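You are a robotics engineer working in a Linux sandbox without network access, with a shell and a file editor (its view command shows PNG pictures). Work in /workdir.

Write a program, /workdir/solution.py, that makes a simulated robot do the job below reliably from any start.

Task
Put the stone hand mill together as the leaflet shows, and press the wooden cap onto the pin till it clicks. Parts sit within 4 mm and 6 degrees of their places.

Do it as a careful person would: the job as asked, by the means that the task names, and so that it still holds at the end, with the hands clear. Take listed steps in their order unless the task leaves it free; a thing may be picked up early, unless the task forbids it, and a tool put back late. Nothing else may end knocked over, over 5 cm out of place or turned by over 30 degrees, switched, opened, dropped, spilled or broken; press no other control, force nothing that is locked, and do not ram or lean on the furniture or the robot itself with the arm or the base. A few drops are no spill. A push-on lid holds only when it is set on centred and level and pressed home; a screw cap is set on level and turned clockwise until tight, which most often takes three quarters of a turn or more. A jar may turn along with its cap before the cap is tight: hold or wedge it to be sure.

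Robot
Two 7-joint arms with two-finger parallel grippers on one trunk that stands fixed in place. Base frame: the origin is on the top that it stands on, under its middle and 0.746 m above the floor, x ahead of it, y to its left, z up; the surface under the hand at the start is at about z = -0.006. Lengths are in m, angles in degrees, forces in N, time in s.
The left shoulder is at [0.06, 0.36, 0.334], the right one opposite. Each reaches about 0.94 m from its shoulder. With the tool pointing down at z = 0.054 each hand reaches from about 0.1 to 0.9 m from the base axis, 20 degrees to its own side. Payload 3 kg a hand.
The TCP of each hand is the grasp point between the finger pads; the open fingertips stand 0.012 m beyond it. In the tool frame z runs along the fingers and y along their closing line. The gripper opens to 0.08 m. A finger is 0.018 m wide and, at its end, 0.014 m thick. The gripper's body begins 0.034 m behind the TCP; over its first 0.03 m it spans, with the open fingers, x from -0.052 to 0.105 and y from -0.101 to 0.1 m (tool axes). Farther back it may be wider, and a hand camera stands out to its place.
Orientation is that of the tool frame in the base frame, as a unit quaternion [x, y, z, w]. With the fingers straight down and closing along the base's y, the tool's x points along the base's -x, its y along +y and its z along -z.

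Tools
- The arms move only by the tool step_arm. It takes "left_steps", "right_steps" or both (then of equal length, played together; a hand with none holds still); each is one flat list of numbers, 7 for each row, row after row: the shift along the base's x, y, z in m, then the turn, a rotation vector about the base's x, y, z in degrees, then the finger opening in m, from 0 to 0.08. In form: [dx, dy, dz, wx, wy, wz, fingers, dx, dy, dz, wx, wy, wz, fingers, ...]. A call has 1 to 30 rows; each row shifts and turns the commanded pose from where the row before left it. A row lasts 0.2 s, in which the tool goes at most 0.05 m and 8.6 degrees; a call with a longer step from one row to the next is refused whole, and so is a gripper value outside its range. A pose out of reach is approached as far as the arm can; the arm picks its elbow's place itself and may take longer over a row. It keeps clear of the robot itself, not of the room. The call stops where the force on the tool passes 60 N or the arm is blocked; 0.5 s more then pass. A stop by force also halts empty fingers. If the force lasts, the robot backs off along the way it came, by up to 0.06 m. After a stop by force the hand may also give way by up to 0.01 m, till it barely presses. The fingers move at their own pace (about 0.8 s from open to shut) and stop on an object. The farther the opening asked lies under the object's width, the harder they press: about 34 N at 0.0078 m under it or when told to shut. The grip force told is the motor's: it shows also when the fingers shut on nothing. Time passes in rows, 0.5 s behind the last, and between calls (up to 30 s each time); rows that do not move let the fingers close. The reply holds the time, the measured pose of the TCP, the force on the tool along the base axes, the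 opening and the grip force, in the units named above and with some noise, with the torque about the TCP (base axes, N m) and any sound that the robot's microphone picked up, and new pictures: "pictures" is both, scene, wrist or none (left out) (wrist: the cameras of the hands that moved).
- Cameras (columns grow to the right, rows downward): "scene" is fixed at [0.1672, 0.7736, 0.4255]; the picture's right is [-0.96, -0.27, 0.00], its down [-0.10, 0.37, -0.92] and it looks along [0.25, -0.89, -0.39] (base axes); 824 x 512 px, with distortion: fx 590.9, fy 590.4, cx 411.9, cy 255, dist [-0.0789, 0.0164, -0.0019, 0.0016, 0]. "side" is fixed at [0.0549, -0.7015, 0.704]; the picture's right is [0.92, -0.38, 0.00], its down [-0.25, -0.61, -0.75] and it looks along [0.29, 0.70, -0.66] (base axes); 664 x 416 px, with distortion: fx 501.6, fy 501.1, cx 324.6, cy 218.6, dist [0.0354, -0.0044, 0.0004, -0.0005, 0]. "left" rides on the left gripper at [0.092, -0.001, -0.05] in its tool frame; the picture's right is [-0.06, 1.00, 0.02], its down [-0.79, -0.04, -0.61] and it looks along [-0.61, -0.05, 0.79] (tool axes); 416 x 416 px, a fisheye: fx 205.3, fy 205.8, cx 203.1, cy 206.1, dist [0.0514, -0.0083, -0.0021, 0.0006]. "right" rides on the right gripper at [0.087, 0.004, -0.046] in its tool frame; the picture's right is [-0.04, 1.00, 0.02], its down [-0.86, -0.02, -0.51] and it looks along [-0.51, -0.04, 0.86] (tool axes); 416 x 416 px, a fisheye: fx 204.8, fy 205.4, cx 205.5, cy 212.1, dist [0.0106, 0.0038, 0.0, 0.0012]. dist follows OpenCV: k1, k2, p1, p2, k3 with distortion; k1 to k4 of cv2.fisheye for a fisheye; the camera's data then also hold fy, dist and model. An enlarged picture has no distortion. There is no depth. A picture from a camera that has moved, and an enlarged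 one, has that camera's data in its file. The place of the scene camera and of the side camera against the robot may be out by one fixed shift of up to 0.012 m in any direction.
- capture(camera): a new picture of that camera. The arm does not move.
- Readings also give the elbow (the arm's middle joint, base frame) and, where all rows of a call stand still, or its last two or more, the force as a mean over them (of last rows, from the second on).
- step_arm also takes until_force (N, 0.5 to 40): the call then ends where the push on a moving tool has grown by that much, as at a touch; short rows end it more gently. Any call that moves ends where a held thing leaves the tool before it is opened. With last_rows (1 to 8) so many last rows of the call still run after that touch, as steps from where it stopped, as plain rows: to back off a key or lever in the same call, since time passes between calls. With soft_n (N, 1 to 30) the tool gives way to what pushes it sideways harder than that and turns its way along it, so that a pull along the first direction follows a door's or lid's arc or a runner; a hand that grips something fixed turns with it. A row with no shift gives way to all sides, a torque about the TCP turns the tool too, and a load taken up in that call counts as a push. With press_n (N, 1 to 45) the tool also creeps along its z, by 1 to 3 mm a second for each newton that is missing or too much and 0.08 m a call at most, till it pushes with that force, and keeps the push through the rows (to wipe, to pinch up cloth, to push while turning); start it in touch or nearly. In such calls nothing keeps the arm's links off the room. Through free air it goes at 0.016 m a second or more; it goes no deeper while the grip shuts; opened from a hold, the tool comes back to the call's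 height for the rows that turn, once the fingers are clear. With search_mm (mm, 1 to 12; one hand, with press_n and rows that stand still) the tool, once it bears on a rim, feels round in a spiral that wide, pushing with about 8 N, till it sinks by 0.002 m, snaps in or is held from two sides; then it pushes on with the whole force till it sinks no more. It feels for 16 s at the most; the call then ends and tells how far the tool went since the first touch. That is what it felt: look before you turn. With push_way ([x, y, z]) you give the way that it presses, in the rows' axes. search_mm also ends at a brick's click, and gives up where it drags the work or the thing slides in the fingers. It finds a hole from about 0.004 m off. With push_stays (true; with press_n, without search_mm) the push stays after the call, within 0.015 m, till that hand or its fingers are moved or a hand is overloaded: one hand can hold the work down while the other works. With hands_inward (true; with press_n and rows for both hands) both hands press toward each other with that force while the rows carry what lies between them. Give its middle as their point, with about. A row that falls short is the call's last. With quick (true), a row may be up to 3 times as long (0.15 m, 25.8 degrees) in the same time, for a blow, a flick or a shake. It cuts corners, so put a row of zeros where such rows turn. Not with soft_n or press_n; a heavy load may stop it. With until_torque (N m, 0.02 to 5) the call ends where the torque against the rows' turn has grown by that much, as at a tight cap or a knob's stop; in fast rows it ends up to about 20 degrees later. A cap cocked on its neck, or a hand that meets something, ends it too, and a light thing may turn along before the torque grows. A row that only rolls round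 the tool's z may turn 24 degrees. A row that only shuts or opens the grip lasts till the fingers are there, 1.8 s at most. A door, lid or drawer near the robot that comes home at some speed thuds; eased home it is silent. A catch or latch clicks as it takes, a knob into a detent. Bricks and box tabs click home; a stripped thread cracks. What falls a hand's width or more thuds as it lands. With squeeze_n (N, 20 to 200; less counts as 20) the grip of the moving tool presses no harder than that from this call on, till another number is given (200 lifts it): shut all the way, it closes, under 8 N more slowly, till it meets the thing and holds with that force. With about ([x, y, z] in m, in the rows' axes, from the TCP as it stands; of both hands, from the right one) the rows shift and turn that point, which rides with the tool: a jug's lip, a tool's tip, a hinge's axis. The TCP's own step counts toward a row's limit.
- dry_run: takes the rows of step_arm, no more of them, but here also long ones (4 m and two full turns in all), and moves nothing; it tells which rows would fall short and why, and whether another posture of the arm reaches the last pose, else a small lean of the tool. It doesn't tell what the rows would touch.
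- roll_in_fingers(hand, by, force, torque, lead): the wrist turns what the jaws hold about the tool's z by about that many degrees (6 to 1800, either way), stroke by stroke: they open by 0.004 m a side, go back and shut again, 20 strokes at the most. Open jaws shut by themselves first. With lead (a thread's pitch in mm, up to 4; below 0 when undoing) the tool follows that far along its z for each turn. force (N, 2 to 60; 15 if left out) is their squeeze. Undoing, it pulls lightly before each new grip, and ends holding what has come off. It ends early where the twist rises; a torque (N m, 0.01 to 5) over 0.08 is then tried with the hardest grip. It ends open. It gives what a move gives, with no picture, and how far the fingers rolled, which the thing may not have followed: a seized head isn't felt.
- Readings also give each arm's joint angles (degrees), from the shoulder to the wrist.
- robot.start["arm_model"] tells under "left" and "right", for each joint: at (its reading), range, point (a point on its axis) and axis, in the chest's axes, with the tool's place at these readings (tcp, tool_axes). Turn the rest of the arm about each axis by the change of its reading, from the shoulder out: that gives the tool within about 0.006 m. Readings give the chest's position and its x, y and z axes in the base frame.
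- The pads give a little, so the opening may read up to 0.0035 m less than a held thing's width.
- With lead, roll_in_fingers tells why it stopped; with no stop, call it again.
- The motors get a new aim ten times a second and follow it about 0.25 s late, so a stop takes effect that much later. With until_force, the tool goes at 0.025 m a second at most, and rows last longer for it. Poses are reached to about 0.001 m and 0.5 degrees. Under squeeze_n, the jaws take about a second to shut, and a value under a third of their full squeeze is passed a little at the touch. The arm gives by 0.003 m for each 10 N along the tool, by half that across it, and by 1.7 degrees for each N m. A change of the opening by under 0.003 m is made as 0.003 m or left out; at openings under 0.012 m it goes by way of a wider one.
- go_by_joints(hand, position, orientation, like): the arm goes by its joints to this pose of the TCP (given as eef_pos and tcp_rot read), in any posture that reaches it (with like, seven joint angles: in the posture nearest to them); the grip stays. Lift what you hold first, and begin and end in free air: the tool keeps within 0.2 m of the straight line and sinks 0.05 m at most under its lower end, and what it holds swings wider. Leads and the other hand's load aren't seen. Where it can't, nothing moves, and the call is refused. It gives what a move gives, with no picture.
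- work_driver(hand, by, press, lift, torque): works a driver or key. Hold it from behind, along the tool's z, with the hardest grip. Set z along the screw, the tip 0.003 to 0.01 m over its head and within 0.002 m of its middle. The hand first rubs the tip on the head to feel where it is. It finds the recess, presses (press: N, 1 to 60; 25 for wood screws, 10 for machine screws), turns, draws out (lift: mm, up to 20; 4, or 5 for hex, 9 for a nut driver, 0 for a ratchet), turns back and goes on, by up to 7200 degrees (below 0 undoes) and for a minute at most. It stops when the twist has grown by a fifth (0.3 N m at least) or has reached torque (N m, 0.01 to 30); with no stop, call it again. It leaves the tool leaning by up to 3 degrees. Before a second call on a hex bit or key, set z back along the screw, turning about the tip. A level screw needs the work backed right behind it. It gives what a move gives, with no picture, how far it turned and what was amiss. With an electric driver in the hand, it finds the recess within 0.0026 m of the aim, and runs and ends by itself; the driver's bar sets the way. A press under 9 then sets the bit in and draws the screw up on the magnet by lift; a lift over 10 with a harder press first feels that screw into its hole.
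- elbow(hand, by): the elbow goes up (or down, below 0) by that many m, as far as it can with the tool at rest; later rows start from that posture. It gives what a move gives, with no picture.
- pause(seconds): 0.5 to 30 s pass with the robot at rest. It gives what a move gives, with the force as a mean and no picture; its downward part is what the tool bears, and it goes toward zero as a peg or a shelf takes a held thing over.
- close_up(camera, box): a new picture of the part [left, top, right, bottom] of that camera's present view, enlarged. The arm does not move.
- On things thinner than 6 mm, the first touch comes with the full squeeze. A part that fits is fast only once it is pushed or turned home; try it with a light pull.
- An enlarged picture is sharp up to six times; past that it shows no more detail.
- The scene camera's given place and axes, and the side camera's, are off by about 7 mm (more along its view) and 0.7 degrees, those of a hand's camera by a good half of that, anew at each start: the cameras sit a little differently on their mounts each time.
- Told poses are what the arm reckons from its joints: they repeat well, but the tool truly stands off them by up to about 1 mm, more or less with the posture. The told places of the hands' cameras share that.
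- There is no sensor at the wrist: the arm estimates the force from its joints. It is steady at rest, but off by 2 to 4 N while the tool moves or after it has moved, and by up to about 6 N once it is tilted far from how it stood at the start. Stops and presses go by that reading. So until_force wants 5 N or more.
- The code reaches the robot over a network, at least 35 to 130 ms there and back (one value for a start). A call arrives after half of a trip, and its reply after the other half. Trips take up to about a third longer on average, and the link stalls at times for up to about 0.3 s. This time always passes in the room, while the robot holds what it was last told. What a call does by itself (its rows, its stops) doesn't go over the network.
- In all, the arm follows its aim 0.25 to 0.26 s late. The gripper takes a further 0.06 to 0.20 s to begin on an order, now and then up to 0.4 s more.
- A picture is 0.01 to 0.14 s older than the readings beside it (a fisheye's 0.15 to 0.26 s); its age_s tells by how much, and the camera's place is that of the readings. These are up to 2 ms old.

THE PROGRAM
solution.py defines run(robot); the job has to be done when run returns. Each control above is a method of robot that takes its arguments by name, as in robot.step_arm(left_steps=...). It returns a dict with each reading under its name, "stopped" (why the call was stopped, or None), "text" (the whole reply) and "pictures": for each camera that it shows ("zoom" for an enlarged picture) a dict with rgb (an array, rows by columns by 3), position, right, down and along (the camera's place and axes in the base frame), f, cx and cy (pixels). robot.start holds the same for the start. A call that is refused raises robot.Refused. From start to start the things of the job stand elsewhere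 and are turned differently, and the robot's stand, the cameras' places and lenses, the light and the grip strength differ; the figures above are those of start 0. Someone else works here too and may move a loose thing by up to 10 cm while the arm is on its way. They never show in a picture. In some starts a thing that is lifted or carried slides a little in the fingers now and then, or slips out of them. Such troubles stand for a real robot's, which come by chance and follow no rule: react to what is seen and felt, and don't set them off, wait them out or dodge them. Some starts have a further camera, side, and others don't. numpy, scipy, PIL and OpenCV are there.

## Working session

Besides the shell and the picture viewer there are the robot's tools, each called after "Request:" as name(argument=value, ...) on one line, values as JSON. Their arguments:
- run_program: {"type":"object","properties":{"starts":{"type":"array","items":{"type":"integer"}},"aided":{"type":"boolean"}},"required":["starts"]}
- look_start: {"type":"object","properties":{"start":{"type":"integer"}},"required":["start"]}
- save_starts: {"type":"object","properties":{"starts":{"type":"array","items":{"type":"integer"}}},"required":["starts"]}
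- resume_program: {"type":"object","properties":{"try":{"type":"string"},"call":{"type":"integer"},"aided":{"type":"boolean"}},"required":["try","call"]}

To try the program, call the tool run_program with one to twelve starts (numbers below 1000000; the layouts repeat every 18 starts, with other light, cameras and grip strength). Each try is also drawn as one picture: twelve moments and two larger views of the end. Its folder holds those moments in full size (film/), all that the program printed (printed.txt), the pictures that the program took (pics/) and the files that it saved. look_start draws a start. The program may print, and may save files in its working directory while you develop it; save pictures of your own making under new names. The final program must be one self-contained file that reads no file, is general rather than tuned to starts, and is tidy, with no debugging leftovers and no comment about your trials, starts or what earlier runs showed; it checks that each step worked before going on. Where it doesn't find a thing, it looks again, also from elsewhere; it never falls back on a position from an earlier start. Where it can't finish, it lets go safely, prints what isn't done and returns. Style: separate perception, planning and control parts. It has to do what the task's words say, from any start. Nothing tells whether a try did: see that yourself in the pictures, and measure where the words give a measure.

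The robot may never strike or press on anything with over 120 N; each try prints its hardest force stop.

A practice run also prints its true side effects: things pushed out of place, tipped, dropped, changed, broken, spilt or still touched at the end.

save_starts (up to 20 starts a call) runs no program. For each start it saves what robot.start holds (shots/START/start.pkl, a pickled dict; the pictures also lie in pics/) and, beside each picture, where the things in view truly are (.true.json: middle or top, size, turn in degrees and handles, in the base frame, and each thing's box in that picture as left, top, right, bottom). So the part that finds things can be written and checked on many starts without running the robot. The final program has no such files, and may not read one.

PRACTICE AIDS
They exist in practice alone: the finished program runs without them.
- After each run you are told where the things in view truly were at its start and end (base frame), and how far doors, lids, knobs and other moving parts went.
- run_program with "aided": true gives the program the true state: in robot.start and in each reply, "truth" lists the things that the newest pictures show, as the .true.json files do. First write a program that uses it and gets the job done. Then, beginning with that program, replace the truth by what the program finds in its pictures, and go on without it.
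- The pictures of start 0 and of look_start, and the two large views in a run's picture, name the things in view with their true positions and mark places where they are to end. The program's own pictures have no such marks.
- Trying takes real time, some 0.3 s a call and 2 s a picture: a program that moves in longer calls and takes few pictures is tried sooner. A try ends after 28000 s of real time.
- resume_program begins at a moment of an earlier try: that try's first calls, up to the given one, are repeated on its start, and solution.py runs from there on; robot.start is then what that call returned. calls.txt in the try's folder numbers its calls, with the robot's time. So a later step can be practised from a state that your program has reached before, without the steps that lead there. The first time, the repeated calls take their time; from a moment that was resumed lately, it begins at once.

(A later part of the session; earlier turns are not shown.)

View /workdir/tmp/m.png

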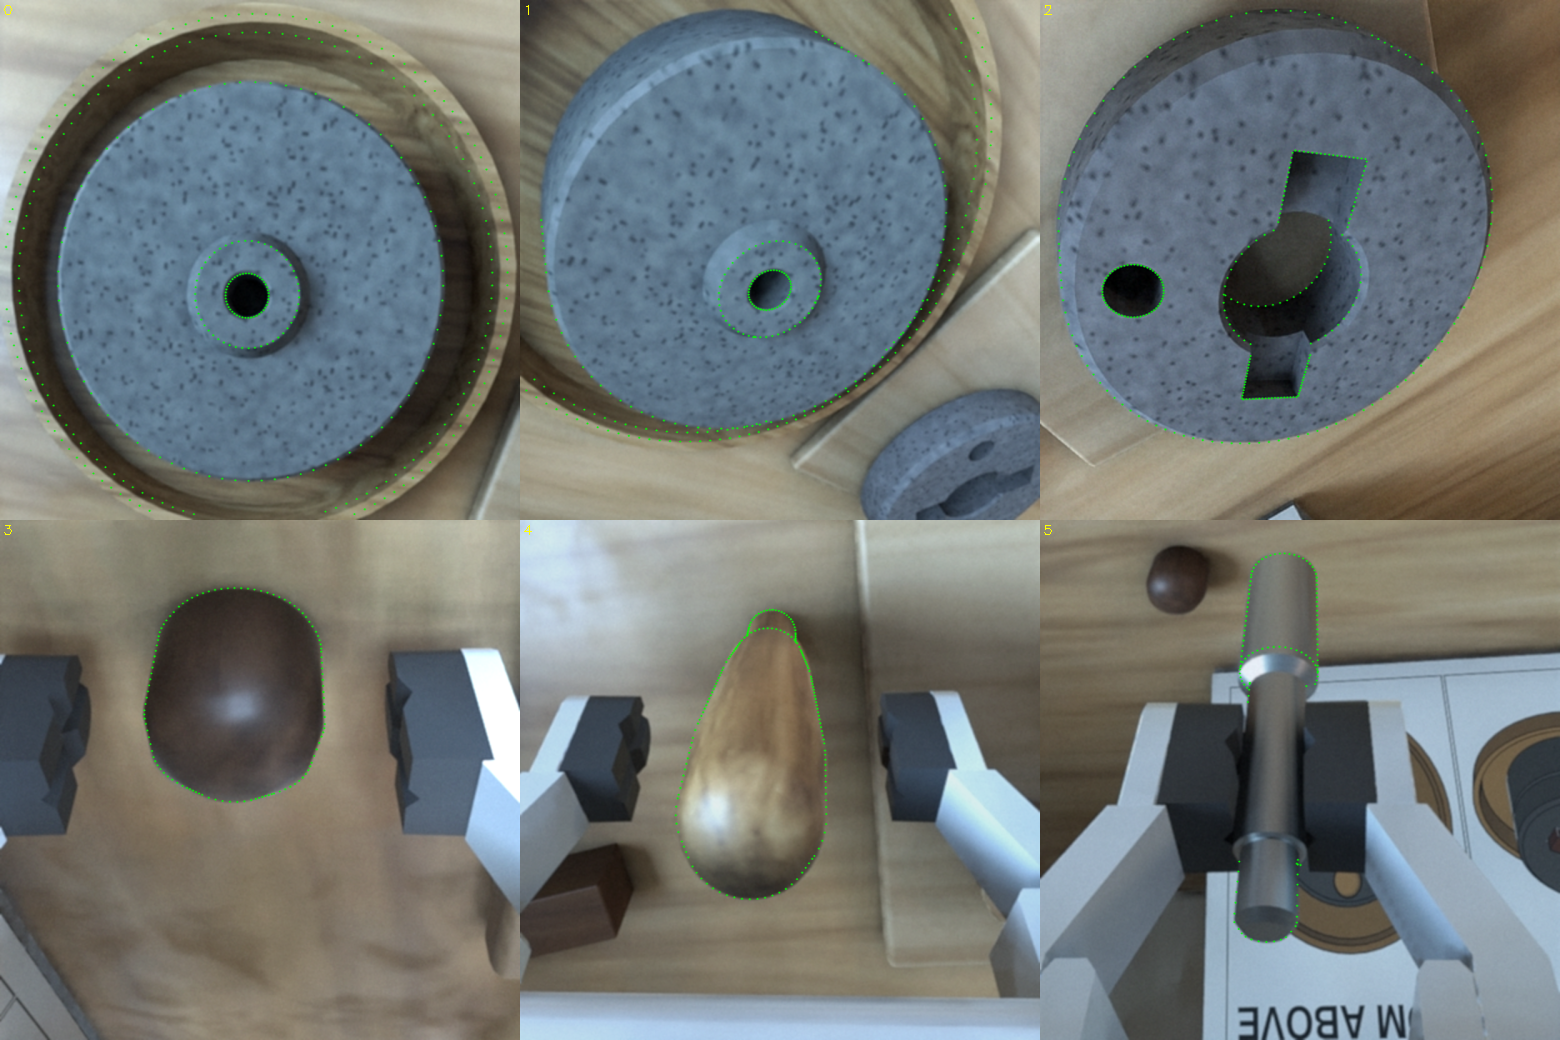

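```bash
cd /workdir && ls && cat src/a_geometry.py
```

```text
exp
mont.py
pics
runs
shots
solution.py
src
start0
tmp
tools_truth.py
"""Assemble the stone hand mill: pin, upper stone, bridge, cap (pressed till it clicks), handle.

Geometry:   poses, and the shapes of the parts and of the hand.
Perception: finds those shapes in the hand cameras' pictures and calibrates the cameras.
Planning:   chooses viewpoints, grips and routes that keep clear of everything.
Control:    drives the arms and carries out the steps, checking each one.

Poses are 4 x 4 matrices in the base frame, in metres. Shapes are written in millimetres
for a mill of nominal size; the size of the mill at hand is measured on its base.
"""
import itertools
from dataclasses import dataclass, replace
from functools import cached_property, lru_cache

import cv2
import numpy as np
from scipy.optimize import least_squares
from scipy.spatial.transform import Rotation

# ======================================================================================
# Geometry
# ======================================================================================

MM = 0.001
X, Y, Z = np.eye(3)


def unit(v):
    return v / np.maximum(np.linalg.norm(v, axis=-1, keepdims=True), 1e-12)


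def length(v):
    return np.linalg.norm(v, axis=-1)


def shift(v):
    pose = np.eye(4)
    pose[:3, 3] = v
    return pose


def turn(degrees):
    """The pose that turns by a rotation vector."""
    pose = np.eye(4)
    pose[:3, :3] = cv2.Rodrigues(np.radians(np.asarray(degrees, float)))[0]
    return pose


def turn_about(point, degrees):
    return shift(point) @ turn(degrees) @ shift(-point)


def inverse(pose):
    return np.linalg.inv(pose)


def origin(pose):
    return pose[:3, 3]


def axis(pose):
    return pose[:3, 2]


def apply(pose, points):
    return points @ pose[:3, :3].T + pose[:3, 3]


def to_local(pose, points):
    return (points - pose[:3, 3]) @ pose[:3, :3]


def turn_between(start, end):
    return Rotation.from_matrix(end[:3, :3] @ start[:3, :3].T).as_rotvec(degrees=True)


def angle_between(a, b):
    return np.degrees(np.arccos(np.clip(unit(a) @ unit(b), -1, 1)))


def swing(a, b):
    """The shortest rotation vector that takes direction a to direction b."""
    normal = np.cross(a, b)
    if length(normal) < 1e-9:
        normal = np.cross(a, Y if abs(a[1]) < 0.9 else X)
    return unit(normal) * angle_between(a, b)


def heading(v):
    return np.degrees(np.arctan2(v[1], v[0]))


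def wrap(degrees):
    return (degrees + 180) % 360 - 180


FINGERS_DOWN = turn(180 * Y)


def box_distance(points, low, high):
    outside = np.maximum(low - points, points - high)
    return length(np.maximum(outside, 0)) + np.minimum(outside.max(-1), 0)


def box_surface(low, high, spacing):
    ticks = [np.linspace(a, b, int(np.ceil((b - a) / spacing)) + 1) for a, b in zip(low, high)]
    points = np.stack(np.meshgrid(*ticks), -1).reshape(-1, 3)
    return points[box_distance(points, low, high) > -1e-9]


def straight_edge(start, end, normal_a, normal_b, spacing):
    """Edge samples: each is a point, a tangent and the normals of the two faces."""
    start, end = np.array(start, float), np.array(end, float)
    count = max(2, round(length(end - start) / spacing))
    return np.array([[start + (end - start) * (i + 0.5) / count, unit(end - start), normal_a, normal_b]
                     for i in range(count)])


def round_edge(centre, radius, normal_a, normal_b, spacing):
    """Edge samples on a level circle; the normals are given as (outward, upward)."""
    count = max(16, round(2 * np.pi * radius / spacing))
    angles = np.arange(count) * 2 * np.pi / count
    out = np.outer(np.cos(angles), X) + np.outer(np.sin(angles), Y)
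    return np.stack([centre + radius * out, np.cross(Z, out),
                     normal_a[0] * out + normal_a[1] * Z, normal_b[0] * out + normal_b[1] * Z], 1)


class Shape:
    """A solid that stands on its origin, with z up. Sharp edges show even inside its outline."""

    def __init__(self, radius, height):
        self.radius, self.height = radius, height
        self.edges, self.sharp = np.zeros((0, 4, 3)), np.zeros(0, bool)

    def add_edge(self, samples, sharp=True):
        self.edges = np.concatenate([self.edges, samples])
        self.sharp = np.concatenate([self.sharp, np.full(len(samples), sharp)])

    def outline(self, eye):
        """Points and tangents of the lines that face the eye."""
        facing = np.einsum("nij,nj->ni", self.edges[:, 2:], eye - self.edges[:, 0]) > 0
        shown = (facing[:, 0] != facing[:, 1]) | (self.sharp & facing[:, 0])
        return self.edges[shown, 0], self.edges[shown, 1]


class Block(Shape):
    def __init__(self, size, spacing, bore=0.0):
        super().__init__(np.hypot(size[0], size[1]) / 2, size[2])
        self.low = np.array([-size[0] / 2, -size[1] / 2, 0])
        self.high = self.low + size
        self.surface = box_surface(self.low, self.high, 2 * spacing)
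        for i, a, b in itertools.product(range(3), (-1, 1), (-1, 1)):
            along, first, second = np.roll(np.eye(3), -i, 0)
            middle = (self.low + self.high + (a * first + b * second) * size) / 2
            half = along * size / 2
            self.add_edge(straight_edge(middle - half, middle + half, a * first, b * second, spacing), False)
        if bore:
            self.add_edge(round_edge(0 * Z, bore, (0, -1), (0, -1), spacing / 2))
            self.add_edge(round_edge(size[2] * Z, bore, (0, 1), (0, 1), spacing / 2))

    def distance(self, points):
        return box_distance(points, self.low, self.high)


class Turned(Shape):
    """A solid of revolution. Its profile of (radius, height) corners runs up the outer side."""

    def __init__(self, profile, spacing, sharp=()):
        self.corners = np.array(profile, float)
        super().__init__(*self.corners.max(0))
        self.sides = np.roll(self.corners, -1, 0) - self.corners
        normals = unit(self.sides)[:, ::-1] * [1, -1]
        flanks = []
        for i, (corner, side) in enumerate(zip(self.corners, self.sides)):
            if corner[0] > 0:
                ring_spacing = min(spacing, max(corner[0] / 8, 1.0))
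                self.add_edge(round_edge(corner[1] * Z, corner[0], normals[i - 1], normals[i], ring_spacing),
                              i in sharp)
            if side[1] > 0:
                count = max(1, round(length(side) / spacing))
                flanks += [[*(corner + side * (k + 0.5) / count), *normals[i]] for k in range(count)]
        self.flanks = np.array(flanks)
        rings = [*self.corners[self.corners[:, 0] > 0], *self.flanks[::3, :2]]
        self.surface = np.concatenate([round_edge(z * Z, r, (0, 1), (0, 1), 5.0)[:, 0] for r, z in rings])

    def outline(self, eye):
        points, tangents = ([part] for part in super().outline(eye))
        r, z, outward, upward = self.flanks.T
        cosine = (r * outward - upward * (eye[2] - z)) / (outward * max(np.hypot(*eye[:2]), 1e-6))
        grazed = np.abs(cosine) < 1
        r, z, outward, upward = self.flanks[grazed].T
        for sign in (-1, 1):
            angle = np.arctan2(eye[1], eye[0]) + sign * np.arccos(cosine[grazed])
            c, s = np.cos(angle), np.sin(angle)
            points.append(np.array([r * c, r * s, z]).T)
            tangents.append(np.array([-upward * c, -upward * s, outward]).T)
        return np.concatenate(points), np.concatenate(tangents)

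    def distance(self, points):
        r = np.hypot(points[..., 0], points[..., 1])[..., None] - self.corners[:, 0]
        z = points[..., 2:] - self.corners[:, 1]
        dr, dz = self.sides.T
        along = np.clip((r * dr + z * dz) / (dr * dr + dz * dz), 0, 1)
        on_axis = (self.corners[:, 0] == 0) & (dr == 0)
        gap = np.hypot(r - along * dr, z - along * dz)[..., ~on_axis].min(-1)
        crossed = ((z < 0) != (z < dz)) & ((r * dz < z * dr) == (dz > 0)) & ~on_axis
        return np.where(crossed.sum(-1) % 2, -gap, gap)


STONE_RADIUS, STONE_HEIGHT, EYE_RADIUS = 68.0, 29.4, 22.5
SLOT_HALF_LENGTH, SLOT_HALF_WIDTH, SLOT_DEPTH = 42.2, 10.75, 9.8
HANDLE_OFFSET, HANDLE_HOLE_RADIUS, TENON_LENGTH = 49.2, 8.4, 23.5
BED_HEIGHT, BOSS_HEIGHT, BORE_FLOOR = 51.0, 56.9, 33.6
BRIDGE_SIZE = (81.0, 19.6, 17.6)
BOARD_HEIGHT = 9.8


class Runner(Turned):
    """The upper stone: its slot runs along x and its handle hole lies on +y."""

    def __init__(self):
        r, h, eye = STONE_RADIUS, STONE_HEIGHT, EYE_RADIUS
        super().__init__([(eye, 0), (r - 1, 0), (r, 1), (r, h - 3), (r - 3, h), (eye + 2, h), (eye, h - 2)],
                         4.0, sharp=(6,))
        self.slot_low = np.array([-SLOT_HALF_LENGTH, -SLOT_HALF_WIDTH, h - SLOT_DEPTH])
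        self.slot_high = np.array([SLOT_HALF_LENGTH, SLOT_HALF_WIDTH, 2 * h])
        kept = box_distance(self.edges[:, 0], self.slot_low, self.slot_high) > 0
        self.edges, self.sharp = self.edges[kept], self.sharp[kept]
        for a, b in itertools.product((-1, 1), repeat=2):
            corner = (a * SLOT_HALF_LENGTH, b * SLOT_HALF_WIDTH, h)
            self.add_edge(straight_edge((a * eye, corner[1], h), corner, Z, Z, 1.2))
            self.add_edge(straight_edge((corner[0], 0, h), corner, Z, Z, 1.2))
        self.add_edge(round_edge(HANDLE_OFFSET * Y + h * Z, HANDLE_HOLE_RADIUS, (0, 1), (0, 1), 0.9))

    def distance(self, points):
        slot = box_distance(points, self.slot_low, self.slot_high)
        hole = np.hypot(points[..., 0], points[..., 1] - HANDLE_OFFSET) - HANDLE_HOLE_RADIUS
        return np.maximum(super().distance(points), -np.minimum(slot, hole))


class Easel(Shape):
    """The leaflet on its stand: its foot runs along y and it leans back toward +x."""

    def __init__(self, width=420.0, slope=300.0, lean=np.radians(30), depth=193.0):
        super().__init__(np.hypot(width / 2, depth), slope * np.cos(lean) + 5)
        top, half = slope * np.array([np.sin(lean), 0, np.cos(lean)]), width / 2 * Y
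        self.normal = np.array([-np.cos(lean), 0, np.sin(lean)])
        self.low, self.high = -half, half + depth * X + self.height * Z
        for start, end in ((-half, half), (top - half, top + half), (-half, top - half), (half, top + half)):
            self.add_edge(straight_edge(start + 3 * Z, end + 3 * Z, self.normal, self.normal, 8.0))

    def distance(self, points):
        return np.maximum(box_distance(points, self.low, self.high), points @ self.normal)


SHAPES = {
    "base": Turned([(0, 0), (99, 0), (103, 20), (97, 20), (94, 8), (STONE_RADIUS, 8),
                    (STONE_RADIUS, BED_HEIGHT - 2), (STONE_RADIUS - 2, BED_HEIGHT), (21.5, BED_HEIGHT),
                    (17.6, BOSS_HEIGHT), (8.3, BOSS_HEIGHT), (7.35, BOSS_HEIGHT - 1), (7.35, BORE_FLOOR),
                    (0, BORE_FLOOR)], 5.0, sharp=(3, 9, 11)),
    "stone": Runner(),
    "pin": Turned([(0, 0), (5.9, 0), (6.85, 1), (6.85, 25.5), (4.9, 27.5), (4.9, 55.5), (3.9, 56),
                   (3.9, 63.3), (3, 64.3), (0, 64.3)], 1.2, sharp=(3,)),
    "bridge": Block(BRIDGE_SIZE, 2.0, bore=5.6),
    "cap": Turned([(0, 0), (11.8, 0), (12.75, 2), (12.75, 13.7), (10.8, 18.6), (5.9, 21.6), (0, 21.6)], 1.0),
    "handle": Turned([(0, 0), (6.9, 0), (7.85, 1), (7.85, TENON_LENGTH), (9.8, TENON_LENGTH), (11.8, 38),
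                      (13.2, 66), (12.2, 83), (9.5, 88), (4.5, 90.3), (0, 90.3)], 1.5),
    "socket": Turned([(8.2, 0), (14.7, 0), (14.7, 13.7), (8.2, 13.7)], 1.5, sharp=(2, 3)),
    "board": Block((176.5, 176.5, BOARD_HEIGHT), 6.0),
    "leaflet": Easel(),
}


@dataclass(frozen=True, eq=False)
class Thing:
    """A shape at a pose; score tells how well the pictures bear it out, from 0 to 1."""
    kind: str
    pose: np.ndarray
    scale: float = 1.0
    score: float = 0.0

    @property
    def shape(self):
        return SHAPES[self.kind]

    @property
    def mm(self):
        return self.scale * MM

    @property
    def middle(self):
        return self.on_axis(self.shape.height / 2)

    @property
    def extent(self):
        return np.hypot(self.shape.radius, self.shape.height / 2) * self.mm

    @property
    def tilt(self):
        return angle_between(axis(self.pose), Z)

    def on_axis(self, height):
        return apply(self.pose, height * self.mm * Z)

    def at(self, pose):
        return replace(self, pose=pose)

    def moved(self, motion):
        return self.at(motion @ self.pose)

    def surface(self):
        return apply(self.pose, self.shape.surface * self.mm)

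    def distance(self, points):
        return self.shape.distance(to_local(self.pose, points) / self.mm) * self.mm

    def outline(self, eye):
        points, tangents = self.shape.outline(to_local(self.pose, eye) / self.mm)
        return apply(self.pose, points * self.mm), tangents @ self.pose[:3, :3].T

    def set_down(self, spot):
        """The thing in the same attitude, resting with its middle over spot."""
        foot = np.array([*self.middle[:2], self.surface()[:, 2].min()])
        return self.moved(shift(spot - foot))


FINGERTIP = 12 * MM


def finger_boxes(gap):
    """The fingers in the tool frame, as boxes (frame, low corner, high corner)."""
    boxes = []
    for side in (0, 180):
        pad = turn(side * Z) @ shift(gap / 2 * Y)
        shank = pad @ shift(np.array([0, 12, -5]) * MM) @ turn(30 * X)
        boxes += [(pad, (-9, 0, -5.5), (9, 15, 12)), (shank, (-10, -4, -22), (10, 4, 0)),
                  (pad, (-10.5, 12, -36), (10.5, 27, -23))]
    return [(frame, np.array(low) * MM, np.array(high) * MM) for frame, low, high in boxes]


PALM_BOX = (np.eye(4), np.array([-23, -103, -112]) * MM, np.array([23, 103, -34]) * MM)


@lru_cache(maxsize=None)
def finger_points(gap):
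    return np.concatenate([apply(frame, box_surface(low, high, 4.5 * MM))
                           for frame, low, high in finger_boxes(gap)])


def body_points(camera):
    """Points on the palm, the camera with its bracket and the wrist, in the tool frame."""
    boxes = [(PALM_BOX[1] / MM, PALM_BOX[2] / MM, 11), ((-53, -19, -88), (-28, 19, -48), 11),
             (camera / MM - (14, 16, 30), camera / MM + (24, 16, 6), 10), ((23, -7, -100), (85, 7, -68), 14),
             ((-48, -100, -165), (48, 100, -112), 25), ((-60, -60, -290), (60, 60, -165), 25)]
    return np.concatenate([box_surface(np.array(low), np.array(high), step) for low, high, step in boxes]) * MM
```

```bash
cd /workdir && cat src/b_perception.py
```

```text
# ======================================================================================
# Perception
# ======================================================================================

EDGE_CONTRAST = 0.02
DIRECTIONS = 12


def camera_pose(picture):
    pose = shift(picture["position"])
    axes = np.column_stack([picture["right"], picture["down"], picture["along"]])
    pose[:3, :3] = Rotation.from_matrix(axes).as_matrix()
    return pose


def lens_project(lens, points):
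    """Pixels of points given in the camera's frame."""
    centre = np.array([lens["cx"], lens["cy"]])
    if lens.get("model") != "fisheye":
        return points[..., :2] / np.maximum(points[..., 2:], 1e-4) * lens["f"] + centre
    angle = np.arctan2(length(points[..., :2]), points[..., 2])[..., None]
    bent = angle * np.polyval([*lens["dist"][::-1], 1], np.minimum(angle, 1.4) ** 2)
    return unit(points[..., :2]) * bent * [lens["f"], lens["fy"]] + centre


def sample(image, pixels):
    pixels = np.clip(pixels, -1e4, 1e4).astype(np.float32)
    return cv2.remap(image, pixels[..., 0], pixels[..., 1], cv2.INTER_LINEAR)


def peak_offset(before, peak, after):
    return np.clip(0.5 * (before - after) / np.minimum(before - 2 * peak + after, -1e-9), -1, 1)


class HandCamera:
    """A hand's camera: its told place on the tool, and the correction that calibration finds."""

    def __init__(self, picture, tool):
        self.lens = picture
        self.told_mount = inverse(tool) @ camera_pose(picture)
        self.correction = np.eye(4)

    @property
    def mount(self):
        return self.told_mount @ self.correction

    def frame(self, tool, points, margin):
        """The square part of the camera's picture that holds the points with a margin round them."""
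        local = to_local(tool @ self.mount, points)
        pixels = lens_project(self.lens, local)
        size = min(self.lens["rgb"].shape[:2])
        half = np.ptp(pixels, axis=0).max() / 2 + self.lens["f"] * margin / length(local).min()
        half = np.clip(half, size / 14, size / 3)
        centre = np.clip((pixels.min(0) + pixels.max(0)) / 2, half, size - half)
        return [int(v) for v in (*(centre - half), *(centre + half))]


class View:
    """One picture of a hand camera."""

    def __init__(self, picture, camera, gap):
        self.picture, self.camera, self.gap = picture, camera, gap
        self.told_pose = camera_pose(picture)
        self.tool = self.told_pose @ inverse(camera.told_mount)
        self.size = np.array(picture["rgb"].shape[1::-1])

    @property
    def pose(self):
        return self.told_pose @ self.camera.correction

    @property
    def eye(self):
        return origin(self.pose)

    def project(self, points):
        return lens_project(self.picture, to_local(self.pose, points))

    def on_level(self, pixels, height):
        """Where the rays through pixels of an enlarged picture meet a level plane."""
        flat = (pixels - [self.picture["cx"], self.picture["cy"]]) / self.picture["f"]
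        rays = np.column_stack([flat, np.ones(len(flat))]) @ self.pose[:3, :3].T
        return self.eye + rays * (height - self.eye[2]) / rays[:, 2:]

    def linearise(self, points, tangents):
        """Pixels of edge points, their change per metre of shift, and the edges' normals."""
        pixels = self.project(points[:, None] + np.vstack([0 * Z, 1e-4 * np.eye(3)]))
        rate = (pixels[:, 1:] - pixels[:, :1]) / 1e-4
        along = unit(np.einsum("ni,nij->nj", tangents, rate))
        return pixels[:, 0], rate, along[:, ::-1] * [-1, 1]

    def shows(self, points, obstacles=()):
        """Which points lie in the picture, hidden neither by the hand nor by the obstacles."""
        pixels = self.project(points)
        shown = ((pixels > 4) & (pixels < self.size - 5)).all(1)
        shown &= unit(points - self.eye) @ axis(self.pose) > 0.5
        for frame, low, high in [*finger_boxes(self.gap), PALM_BOX]:
            eye = to_local(self.tool @ frame, self.eye)
            rays = to_local(self.tool @ frame, points) - eye + 1e-12
            near, far = (low - 0.7 * MM - eye) / rays, (high + 0.7 * MM - eye) / rays
            enter, leave = np.minimum(near, far).max(1), np.maximum(near, far).min(1)
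            shown &= ~((enter < leave) & (enter < 1) & (leave > 0))
        steps = np.cumsum(np.linspace(1, 9, 28))[:, None] * MM
        for thing in obstacles:
            trail = points[shown, None] + unit(self.eye - points[shown])[:, None] * steps
            near = length(trail - thing.middle) < thing.extent
            near[near] = thing.distance(trail[near]) < -0.15 * MM
            shown[shown] = ~near.any(1)
        return shown

    @cached_property
    def colour(self):
        return cv2.GaussianBlur(self.picture["rgb"].astype(np.float32), (0, 0), 0.9)

    @cached_property
    def tensor(self):
        """Products of the colour gradients (xx, xy, yy), relative to the brightness nearby."""
        level = 8 * (cv2.GaussianBlur(self.colour.mean(2), (0, 0), 8)[..., None] + 15)
        gx = cv2.Sobel(self.colour, cv2.CV_32F, 1, 0) / level
        gy = cv2.Sobel(self.colour, cv2.CV_32F, 0, 1) / level
        gx, gy = (2 * g - g.mean(2, keepdims=True) for g in (gx, gy))
        return np.dstack([(gx * gx).mean(2), (gx * gy).mean(2), (gy * gy).mean(2)])

    @staticmethod
    def contrast(tensor, nx, ny):
        """The strength of an edge with this normal; edges that run another way count for nothing."""
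        xx, xy, yy = np.moveaxis(tensor, -1, 0)
        across = xx * nx * nx + 2 * xy * nx * ny + yy * ny * ny
        return np.sqrt(np.maximum(across - 5 * (xx + yy - across), 0))

    def profiles(self, pixels, normals, offsets):
        """Edge strength at offsets along each normal, averaged over a short piece of the edge."""
        line = pixels[:, None] + normals[:, None] * offsets[:, None]
        along = normals[:, None, ::-1] * [-1, 1]
        tensor = sum(sample(self.tensor, line + k * along) for k in (-1.5, 0, 1.5)) / 3
        return self.contrast(tensor, normals[:, :1], normals[:, 1:])

    @cached_property
    def edge_maps(self):
        """For each direction, how surely such an edge passes within a pixel or so."""
        maps = []
        for angle in np.arange(DIRECTIONS) * np.pi / DIRECTIONS:
            strength = self.contrast(self.tensor, np.cos(angle), np.sin(angle)).astype(np.float32)
            usual = cv2.GaussianBlur(strength, (0, 0), 7)
            sure = strength / (strength + usual + EDGE_CONTRAST)
            maps.append(cv2.GaussianBlur(cv2.dilate(sure, np.ones((3, 3))), (0, 0), 0.6))
        return np.array(maps)


def visible_outline(thing, view, obstacles):
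    points, tangents = thing.outline(view.eye)
    shown = view.shows(points, [thing, *obstacles])
    return points[shown], tangents[shown]


def match_edges(view, points, tangents, reach):
    """For each outline point: its offset to the picture's edge nearby (pixels), how sure that
    edge is, and how the offset changes when the point shifts."""
    pixels, rate, normals = view.linearise(points, tangents)
    gain = np.einsum("nij,nj->ni", rate, normals)
    span = np.clip(reach * np.median(length(gain)), 2, 40)
    offsets = np.arange(-np.ceil(span) - 1, np.ceil(span) + 2)
    strength = view.profiles(pixels, normals, offsets)
    before, middle, after = strength[:, :-2], strength[:, 1:-1], strength[:, 2:]
    sure = middle / (middle + EDGE_CONTRAST) * ((middle >= before) & (middle > after))
    best = np.arange(len(points)), (sure * np.exp(-(offsets[1:-1] / span) ** 2)).argmax(1)
    return offsets[1:-1][best[1]] + peak_offset(before[best], middle[best], after[best]), sure[best], gain, span


def agreement(thing, views, obstacles=()):
    """How much of the thing's visible outline lies on edges of the pictures, from 0 to 1."""
    marks = []
    for view in views:
        points, tangents = visible_outline(thing, view, obstacles)
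        if len(points) >= 8:
            offset, sure, _, span = match_edges(view, points, tangents, 0.8 * MM)
            marks.append(np.minimum(2 * sure, 1) * np.exp(-(offset / (0.6 * span)) ** 2))
    return float(np.concatenate(marks).mean()) if marks else 0.0


FREE = (0.02, 0.02, 0.02, 0.5, 0.5, 0.5, 0)
LEVEL = (0.02, 0.02, 0.02, 0, 0, 0.5, 0)
SLIDING = (0.02, 0.02, 0, 0, 0, 0.5, 0)
LEVEL_AND_SIZE = (0.02, 0.02, 0.02, 0, 0, 0.5, 0.1)


def fit(thing, views, freedom=FREE, reach=4 * MM, obstacles=(), frame=np.eye(4)):
    """Move the thing till its outline lies on the pictures' edges.

    freedom tells how far it is expected to shift (m) and turn (rad) along the axes of frame,
    and to change in size."""
    spread = np.diag(np.array(freedom, float))
    spread[:3], spread[3:6] = frame[:3, :3] @ spread[:3], frame[:3, :3] @ spread[3:6]
    travelled = np.zeros(7)
    for window in np.geomspace(reach, 0.7 * MM, 9):
        rows, offsets, weights, spans = [], [], [], []
        for view in views:
            points, tangents = visible_outline(thing, view, obstacles)
            if len(points) < 8:
                continue
            offset, sure, gain, span = match_edges(view, points, tangents, window)
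            arm = points - thing.middle
            rows.append(np.column_stack([gain, np.cross(arm, gain), (arm * gain).sum(1)]) @ spread)
            offsets.append(offset)
            weights.append(0.2 * sure ** 2)
            spans.append(np.full(len(points), span))
        if not rows:
            return replace(thing, score=0.0)
        rows, offsets, weights, spans = map(np.concatenate, (rows, offsets, weights, spans))
        step = np.zeros(7)
        for softness in (1, 0.5, 0.3, 0.3):
            weighted = rows.T * weights / (1 + ((offsets - rows @ step) / (softness * spans)) ** 2) ** 2
            step = np.linalg.solve(weighted @ rows + np.eye(7), weighted @ offsets - travelled)
        travelled += step
        change = spread @ step
        grown = replace(thing, scale=thing.scale * (1 + change[6]))
        thing = grown.moved(shift(thing.middle + change[:3]) @ turn(np.degrees(change[3:6])) @ shift(-grown.middle))
    return replace(thing, score=agreement(thing, views, obstacles))


def sweep(guesses, spots, shifts, views, obstacles=(), detail=48):
    """Try each guess, moved to each spot and by each small shift; the best matches come first."""
    found = []
    shifts = shifts.astype(np.float32)
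    for spot in spots:
        things = [guess.moved(shift(spot)) for guess in guesses]
        top = things[0].middle + Z * min(things[0].extent, 0.03)
        seeing = [view for view in views if view.shows(top[None], obstacles)[0]]
        seeing = sorted(seeing, key=lambda view: length(view.eye - spot) / view.picture["f"])[:4]
        if len(seeing) < min(2, len(views)):
            continue
        total = np.full((len(things), len(shifts)), 0.15)
        for view in seeing:
            outlines = [np.stack(thing.outline(view.eye)) for thing in things]
            points, tangents = np.concatenate(
                [line[:, np.linspace(0, line.shape[1] - 1, detail).astype(int)] for line in outlines], 1)
            pixels, rate, normals = view.linearise(points, tangents)
            way = np.round(np.arctan2(normals[:, 1], normals[:, 0]) / np.pi * DIRECTIONS).astype(int) % DIRECTIONS
            column, row = (np.clip((pixels[:, i:i + 1] + 0.5).astype(np.float32)
                                   + rate[..., i].astype(np.float32) @ shifts.T, 0, view.size[i] - 1).astype(np.int32)
                           for i in (0, 1))
            marks = view.edge_maps.ravel()[(way[:, None] * view.size[1] + row) * view.size[0] + column]
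            total += marks.reshape(len(things), detail, -1).mean(1)
        total /= len(seeing) + 0.5
        for i in np.argsort(-total.max(1))[:4]:
            found.append(replace(things[i].moved(shift(shifts[total[i].argmax()])), score=total[i].max()))
    return best_first(found)


def best_first(things):
    return sorted(things, key=lambda thing: -thing.score)


def distinct(things, spacing, count):
    kept = []
    for thing in things:
        if len(kept) < count and all(length(thing.middle - other.middle) > spacing for other in kept):
            kept.append(thing)
    return kept


def lattice(xs, ys, zs):
    return np.array(list(itertools.product(xs, ys, zs)), float)


def span_of(half, step):
    return np.linspace(-half, half, 2 * round(half / step) + 1)


def match_speckles(views, centre, radius, reach):
    """Pixels of the same patches of a stone's speckled top in all views: (patch, view, 2)."""
    pitch, half = 0.4 * MM, 22
    ticks = span_of(radius + reach + 0.012, pitch)
    ground = centre + np.dstack([*np.meshgrid(ticks, ticks), np.zeros((len(ticks),) * 2)])
    pitch, slack = ticks[1] - ticks[0], round(reach / pitch)
    flats = []
    for view in views:
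        grey = np.log(sample(view.colour, view.project(ground)).mean(2) + 10)
        flats.append(np.clip(grey - cv2.GaussianBlur(grey, (0, 0), 4), -0.1, 0.1))
    patches = []
    for k, angle in enumerate(np.radians(np.arange(0, 360, 15))):
        out = np.array([np.cos(angle), np.sin(angle)]) * radius * (1 - 0.2 * (k % 2))
        x, y = np.round(len(ticks) // 2 + out / pitch).astype(int)
        patch, wide = flats[0][y - half:y + half + 1, x - half:x + half + 1], half + slack
        pixels = []
        for view, flat in zip(views, flats):
            match = cv2.matchTemplate(flat[y - wide:y + wide + 1, x - wide:x + wide + 1], patch, cv2.TM_CCOEFF_NORMED)
            i, j = np.add(cv2.minMaxLoc(match[1:-1, 1:-1])[3], 1)
            if match[j, i] > 0.5:
                moved = [i + peak_offset(*match[j, i - 1:i + 2]) - slack,
                         j + peak_offset(*match[j - 1:j + 2, i]) - slack, 0]
                pixels.append(view.project(ground[y, x] + np.array(moved) * pitch))
        if len(pixels) == len(views):
            patches.append(pixels)
    return np.array(patches)


def calibrate(camera, views, centre, radius):
    """Correct the camera's place so that its views of a level speckled face agree.

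    Returns the face's height, or None if they cannot be made to agree."""
    def scatter(values):
        camera.correction = shift(values[:3] * MM) @ turn(values[3:6])
        points = np.array([view.on_level(patches[:, k], values[6] * MM)[:, :2] for k, view in enumerate(views)])
        return np.concatenate([(points - points.mean(0)).ravel() / MM, 0.05 * values[:3], 0.5 * values[3:6]])

    camera.correction = np.eye(4)
    values = np.array([0, 0, 0, 0, 0, 0, centre[2] / MM])
    for reach in (14 * MM, 3 * MM):
        patches = match_speckles(views, np.array([*centre[:2], values[6] * MM]), radius, reach)
        if len(patches) < 6:
            break
        values = least_squares(scatter, values, loss="soft_l1", f_scale=0.2).x
        error = np.median(np.abs(scatter(values)))
    else:
        if error < 0.3:
            return values[6] * MM
    camera.correction = np.eye(4)
    return None
```

```bash
cd /workdir && cat exp/lib0.py && cat exp/t1.py && cat tools_truth.py && cat mont.py && ls exp runs
```

```text
import numpy as np, pickle, time
from scipy.spatial.transform import Rotation as Rot
DOWN=np.diag([-1.,1,-1])
def rz(d): return Rot.from_euler('z',d,degrees=True).as_matrix()
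def ry(d): return Rot.from_euler('y',d,degrees=True).as_matrix()
def rx(d): return Rot.from_euler('x',d,degrees=True).as_matrix()
LOG=[]
class Arm:
    def __init__(s,robot,name):
        s.robot=robot; s.name=name; s.take(robot.start); s.grip=0.08
        p=robot.start['pictures'].get(name) or robot.capture(camera=name)['pictures'][name]
        s.lens=p
        s.cp=s.R.T@(p['position']-s.p); s.cR=s.R.T@np.array([p['right'],p['down'],p['along']]).T
    def take(s,r):
        n=s.name; s.r=r
        s.p=np.array(r[n+'_eef_pos']); s.R=Rot.from_quat(r[n+'_tcp_rot']).as_matrix()
        s.f=np.array(r[n+'_wrist_force']); s.m=np.array(r[n+'_moment']); s.gap=r[n+'_finger_gap']; s.gf=r[n+'_gripper_force']
        return r
    def show(s,tag=''):
        extra=[l for l in s.r['text'].split('\n') if not l.startswith(('left_','right_','chest','clock','truth','left joints','right joints','stopped'))]
        print(tag,s.name,'t',s.r['clock'],'p',s.p,'rot',np.round(Rot.from_matrix(s.R@DOWN.T).as_euler('ZYX',degrees=True),2),'f',s.f,'m',s.m,'gap',s.gap,s.gf,'|',s.r['stopped'],extra)
    def rows(s,rows,**k):
        return s.take(s.robot.step_arm(**{s.name+'_steps':[float(v) for r in rows for v in r]},**k))
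    def move(s,p=None,R=None,step=0.04,hold=1,**k):
        p=s.p if p is None else np.array(p,float); R=s.R if R is None else R
        d=p-s.p; w=Rot.from_matrix(R@s.R.T).as_rotvec(degrees=True)
        n=int(max(1,np.ceil(np.linalg.norm(d)/step),np.ceil(np.linalg.norm(w)/8)))
        rows=[[*d/n,*w/n,s.grip]]*n+[[0]*6+[s.grip]]*hold
        while rows:
            r=s.rows(rows[:30],**k); rows=rows[30:]
            if r['stopped']: break
        return r
    def fingers(s,g,**k):
        s.grip=g; return s.rows([[0]*6+[g]]*2,**k)
    def zoom(s,pt,radius,tag=''):
        c=(s.R@s.cR).T@(np.array(pt)-s.p-s.R@s.cp); L=s.lens
        th=np.arctan2(np.hypot(c[0],c[1]),c[2]); k=L['dist']
        td=th*(1+k[0]*th**2+k[1]*th**4+k[2]*th**6+k[3]*th**8)
        u=L['cx']+L['f']*td*c[0]/np.hypot(c[0],c[1]); v=L['cy']+L['fy']*td*c[1]/np.hypot(c[0],c[1])
        h=L['f']*np.arctan(radius/np.linalg.norm(c))
        box=[int(np.clip(x,0,416)) for x in (u-h,v-h,u+h,v+h)]
        r=s.robot.close_up(camera=s.name,box=box); z=dict(r['pictures']['zoom'])
        z.update(tp=s.p.copy(),tR=s.R.copy(),hand=s.name,tag=tag,box=box,truth=r.get('truth'),gap=s.gap)
        LOG.append(z); return r
def fixed_zoom(robot,cam,pt,radius,tag=''):
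    L=CAMS[cam]; c=np.array([L['right'],L['down'],L['along']])@(np.array(pt)-L['position'])
    u=L['cx']+L['f']*c[0]/c[2]; v=L['cy']+L['f']*c[1]/c[2]; h=L['f']*radius/c[2]
    H,W=L['rgb'].shape[:2]
    r=robot.close_up(camera=cam,box=[int(max(0,u-h)),int(max(0,v-h)),int(min(W,u+h)),int(min(H,v+h))])
    z=dict(r['pictures']['zoom']); z.update(hand=cam,tag=tag,truth=r.get('truth')); LOG.append(z); return r
CAMS={}
def things(r):
    t=r['truth']
    if isinstance(t,dict): t=t.get('things',t)
    return {x['name'].split()[-1]:x for x in t}
def dump(): pickle.dump(LOG,open('log.pkl','wb'))
def look(A,pt,R,dist,off=(0,-0.25)):
    d=R@A.cR@np.array([off[0],off[1],1.]); d/=np.linalg.norm(d)
    A.move(np.array(pt)-d*dist-R@A.cp,R,hold=2)
    if A.r['stopped']: A.show('look')
def calib_views(A,pt,yaw0,tag):
    for yaw,pitch,roll,dist in [(0,0,0,0.25),(-50,0,0,0.17),(-25,20,0,0.17),(0,-15,20,0.19),(25,-15,-20,0.19),(50,0,0,0.17),(0,0,0,0.13)]:
        look(A,pt,rz(yaw0+yaw)@ry(pitch)@rx(roll)@DOWN,dist); A.zoom(pt,0.075 if dist>0.14 else 0.03,tag)
def tr(robot,name):
    return things(robot.capture(camera='scene')).get(name)
import sys,pickle,time; sys.path.insert(0,'.')
exec(open('src/a_geometry.py').read()+open('src/b_perception.py').read())
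from mont import montage
def draw(view,things,obs=(),k=2):
    im=view.picture['rgb'].astype(np.float32); im=np.clip(im*(120/np.median(im.mean(2)+1))**0.7,0,255).astype(np.uint8)
    im=cv2.resize(im,None,fx=k,fy=k,interpolation=cv2.INTER_CUBIC)
    for t in things:
        p,_=visible_outline(t,view,[o for o in obs if o is not t])
        for u in view.project(p): cv2.circle(im,tuple(np.round(((u+.5)*k-.5)*8).astype(int)),8,(0,255,0),-1,cv2.LINE_AA,3)
    return im
def desc(t): return f"{t.kind} o={np.round(origin(t.pose)*1e3,1)} mid={np.round(t.middle*1e3,1)} yaw={heading(t.pose[:3,0]):.1f} tilt={t.tilt:.1f} s={t.scale:.4f} score={t.score:.2f}"
if __name__=='__main__':
    A=pickle.load(open('runs/005_start0/log.pkl','rb')); B=pickle.load(open('runs/006_start0/log.pkl','rb'))
    S=pickle.load(open('shots/0/start.pkl','rb'))
    C={h:HandCamera(S['pictures'][h],shift(S[h+'_eef_pos'])@FINGERS_DOWN) for h in ('left','right')}
    V=lambda z:View(z,C[z['hand']],z['gap'])
    vb=[V(z) for z in A[:7]]; vs=[V(z) for z in A[12:19]]
    t=time.time()
    print(calibrate(C['right'],vb[:6],np.array([0.263,-0.003,0.05]),0.047),calibrate(C['left'],vs[:6],np.array([0.307,0.229,0.03]),0.047),time.time()-t)
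    b=fit(Thing('base',shift([0.262,-0.004,-0.005])),vb,LEVEL_AND_SIZE); print(desc(b),time.time()-t)
    s=fit(Thing('stone',shift([0.306,0.228,0.006])@turn(141*Z)),vs,LEVEL_AND_SIZE); print(desc(s))
    c=fit(Thing('cap',shift([0.423,-0.252,-0.006])),[V(B[12]),V(B[13])],LEVEL); print(desc(c))
    h=fit(Thing('handle',shift([0.267,-0.362,-0.006])),[V(B[20]),V(B[21])],LEVEL); print(desc(h))
    br=fit(Thing('bridge',shift([0.407,-0.369,-0.006])@turn(-65*Z)),[V(B[6])],LEVEL); print(desc(br))
    p=fit(Thing('pin',shift([0.331,-0.197,0.104])),[V(A[11])],LEVEL); print(desc(p),origin(V(A[11]).tool))
    montage([draw(vb[2],[b]),draw(vb[3],[b]),draw(vs[3],[s]),draw(V(B[13]),[c]),draw(V(B[21]),[h]),draw(V(A[11]),[p])],'tmp/m.png',3,520)
import json,glob
def truth(i):
    d={}
    for f in glob.glob(f'/workdir/shots/{i}/pics/*.true.json'):
        for t in json.load(open(f))['things']: d[t['name']]=t
    return d
import sys,pickle,numpy as np,cv2
def montage(ims,out,cols=4,size=416,labels=None):
    T=[]
    for i,im in enumerate(ims):
        if im.ndim==2: im=np.dstack([im]*3)
        h,w=im.shape[:2]; k=size/max(h,w); im=cv2.resize(im,(int(w*k),int(h*k)),interpolation=cv2.INTER_AREA if k<1 else cv2.INTER_CUBIC)
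        t=np.zeros((size,size,3),np.uint8); t[:im.shape[0],:im.shape[1]]=im
        cv2.putText(t,str(labels[i]) if labels else str(i),(3,14),0,0.45,(255,255,0),1); T.append(t)
    while len(T)%cols: T.append(np.zeros_like(T[0]))
    cv2.imwrite(out,np.vstack([np.hstack(T[i:i+cols]) for i in range(0,len(T),cols)])[...,::-1])
if __name__=='__main__':
    L=pickle.load(open(sys.argv[1]+'/log.pkl','rb'))
    idx=eval(sys.argv[2]) if len(sys.argv)>2 else range(len(L))
    montage([L[i]['rgb'] for i in idx],'tmp/m.png',int(sys.argv[3]) if len(sys.argv)>3 else 5,int(sys.argv[4]) if len(sys.argv)>4 else 330,[f"{i} {L[i]['tag']}" for i in idx])
exp:
cal.py
e1.py
e2.py
e3.py
e4.py
e5.py
lib0.py
meas.py
meas2.py
room.py
t1.py

runs:
002_start5
004_start0
005_start0
006_start0
007_start15
007_start2
007_start20
007_start27
007_start9
008_start15
008_start2
```

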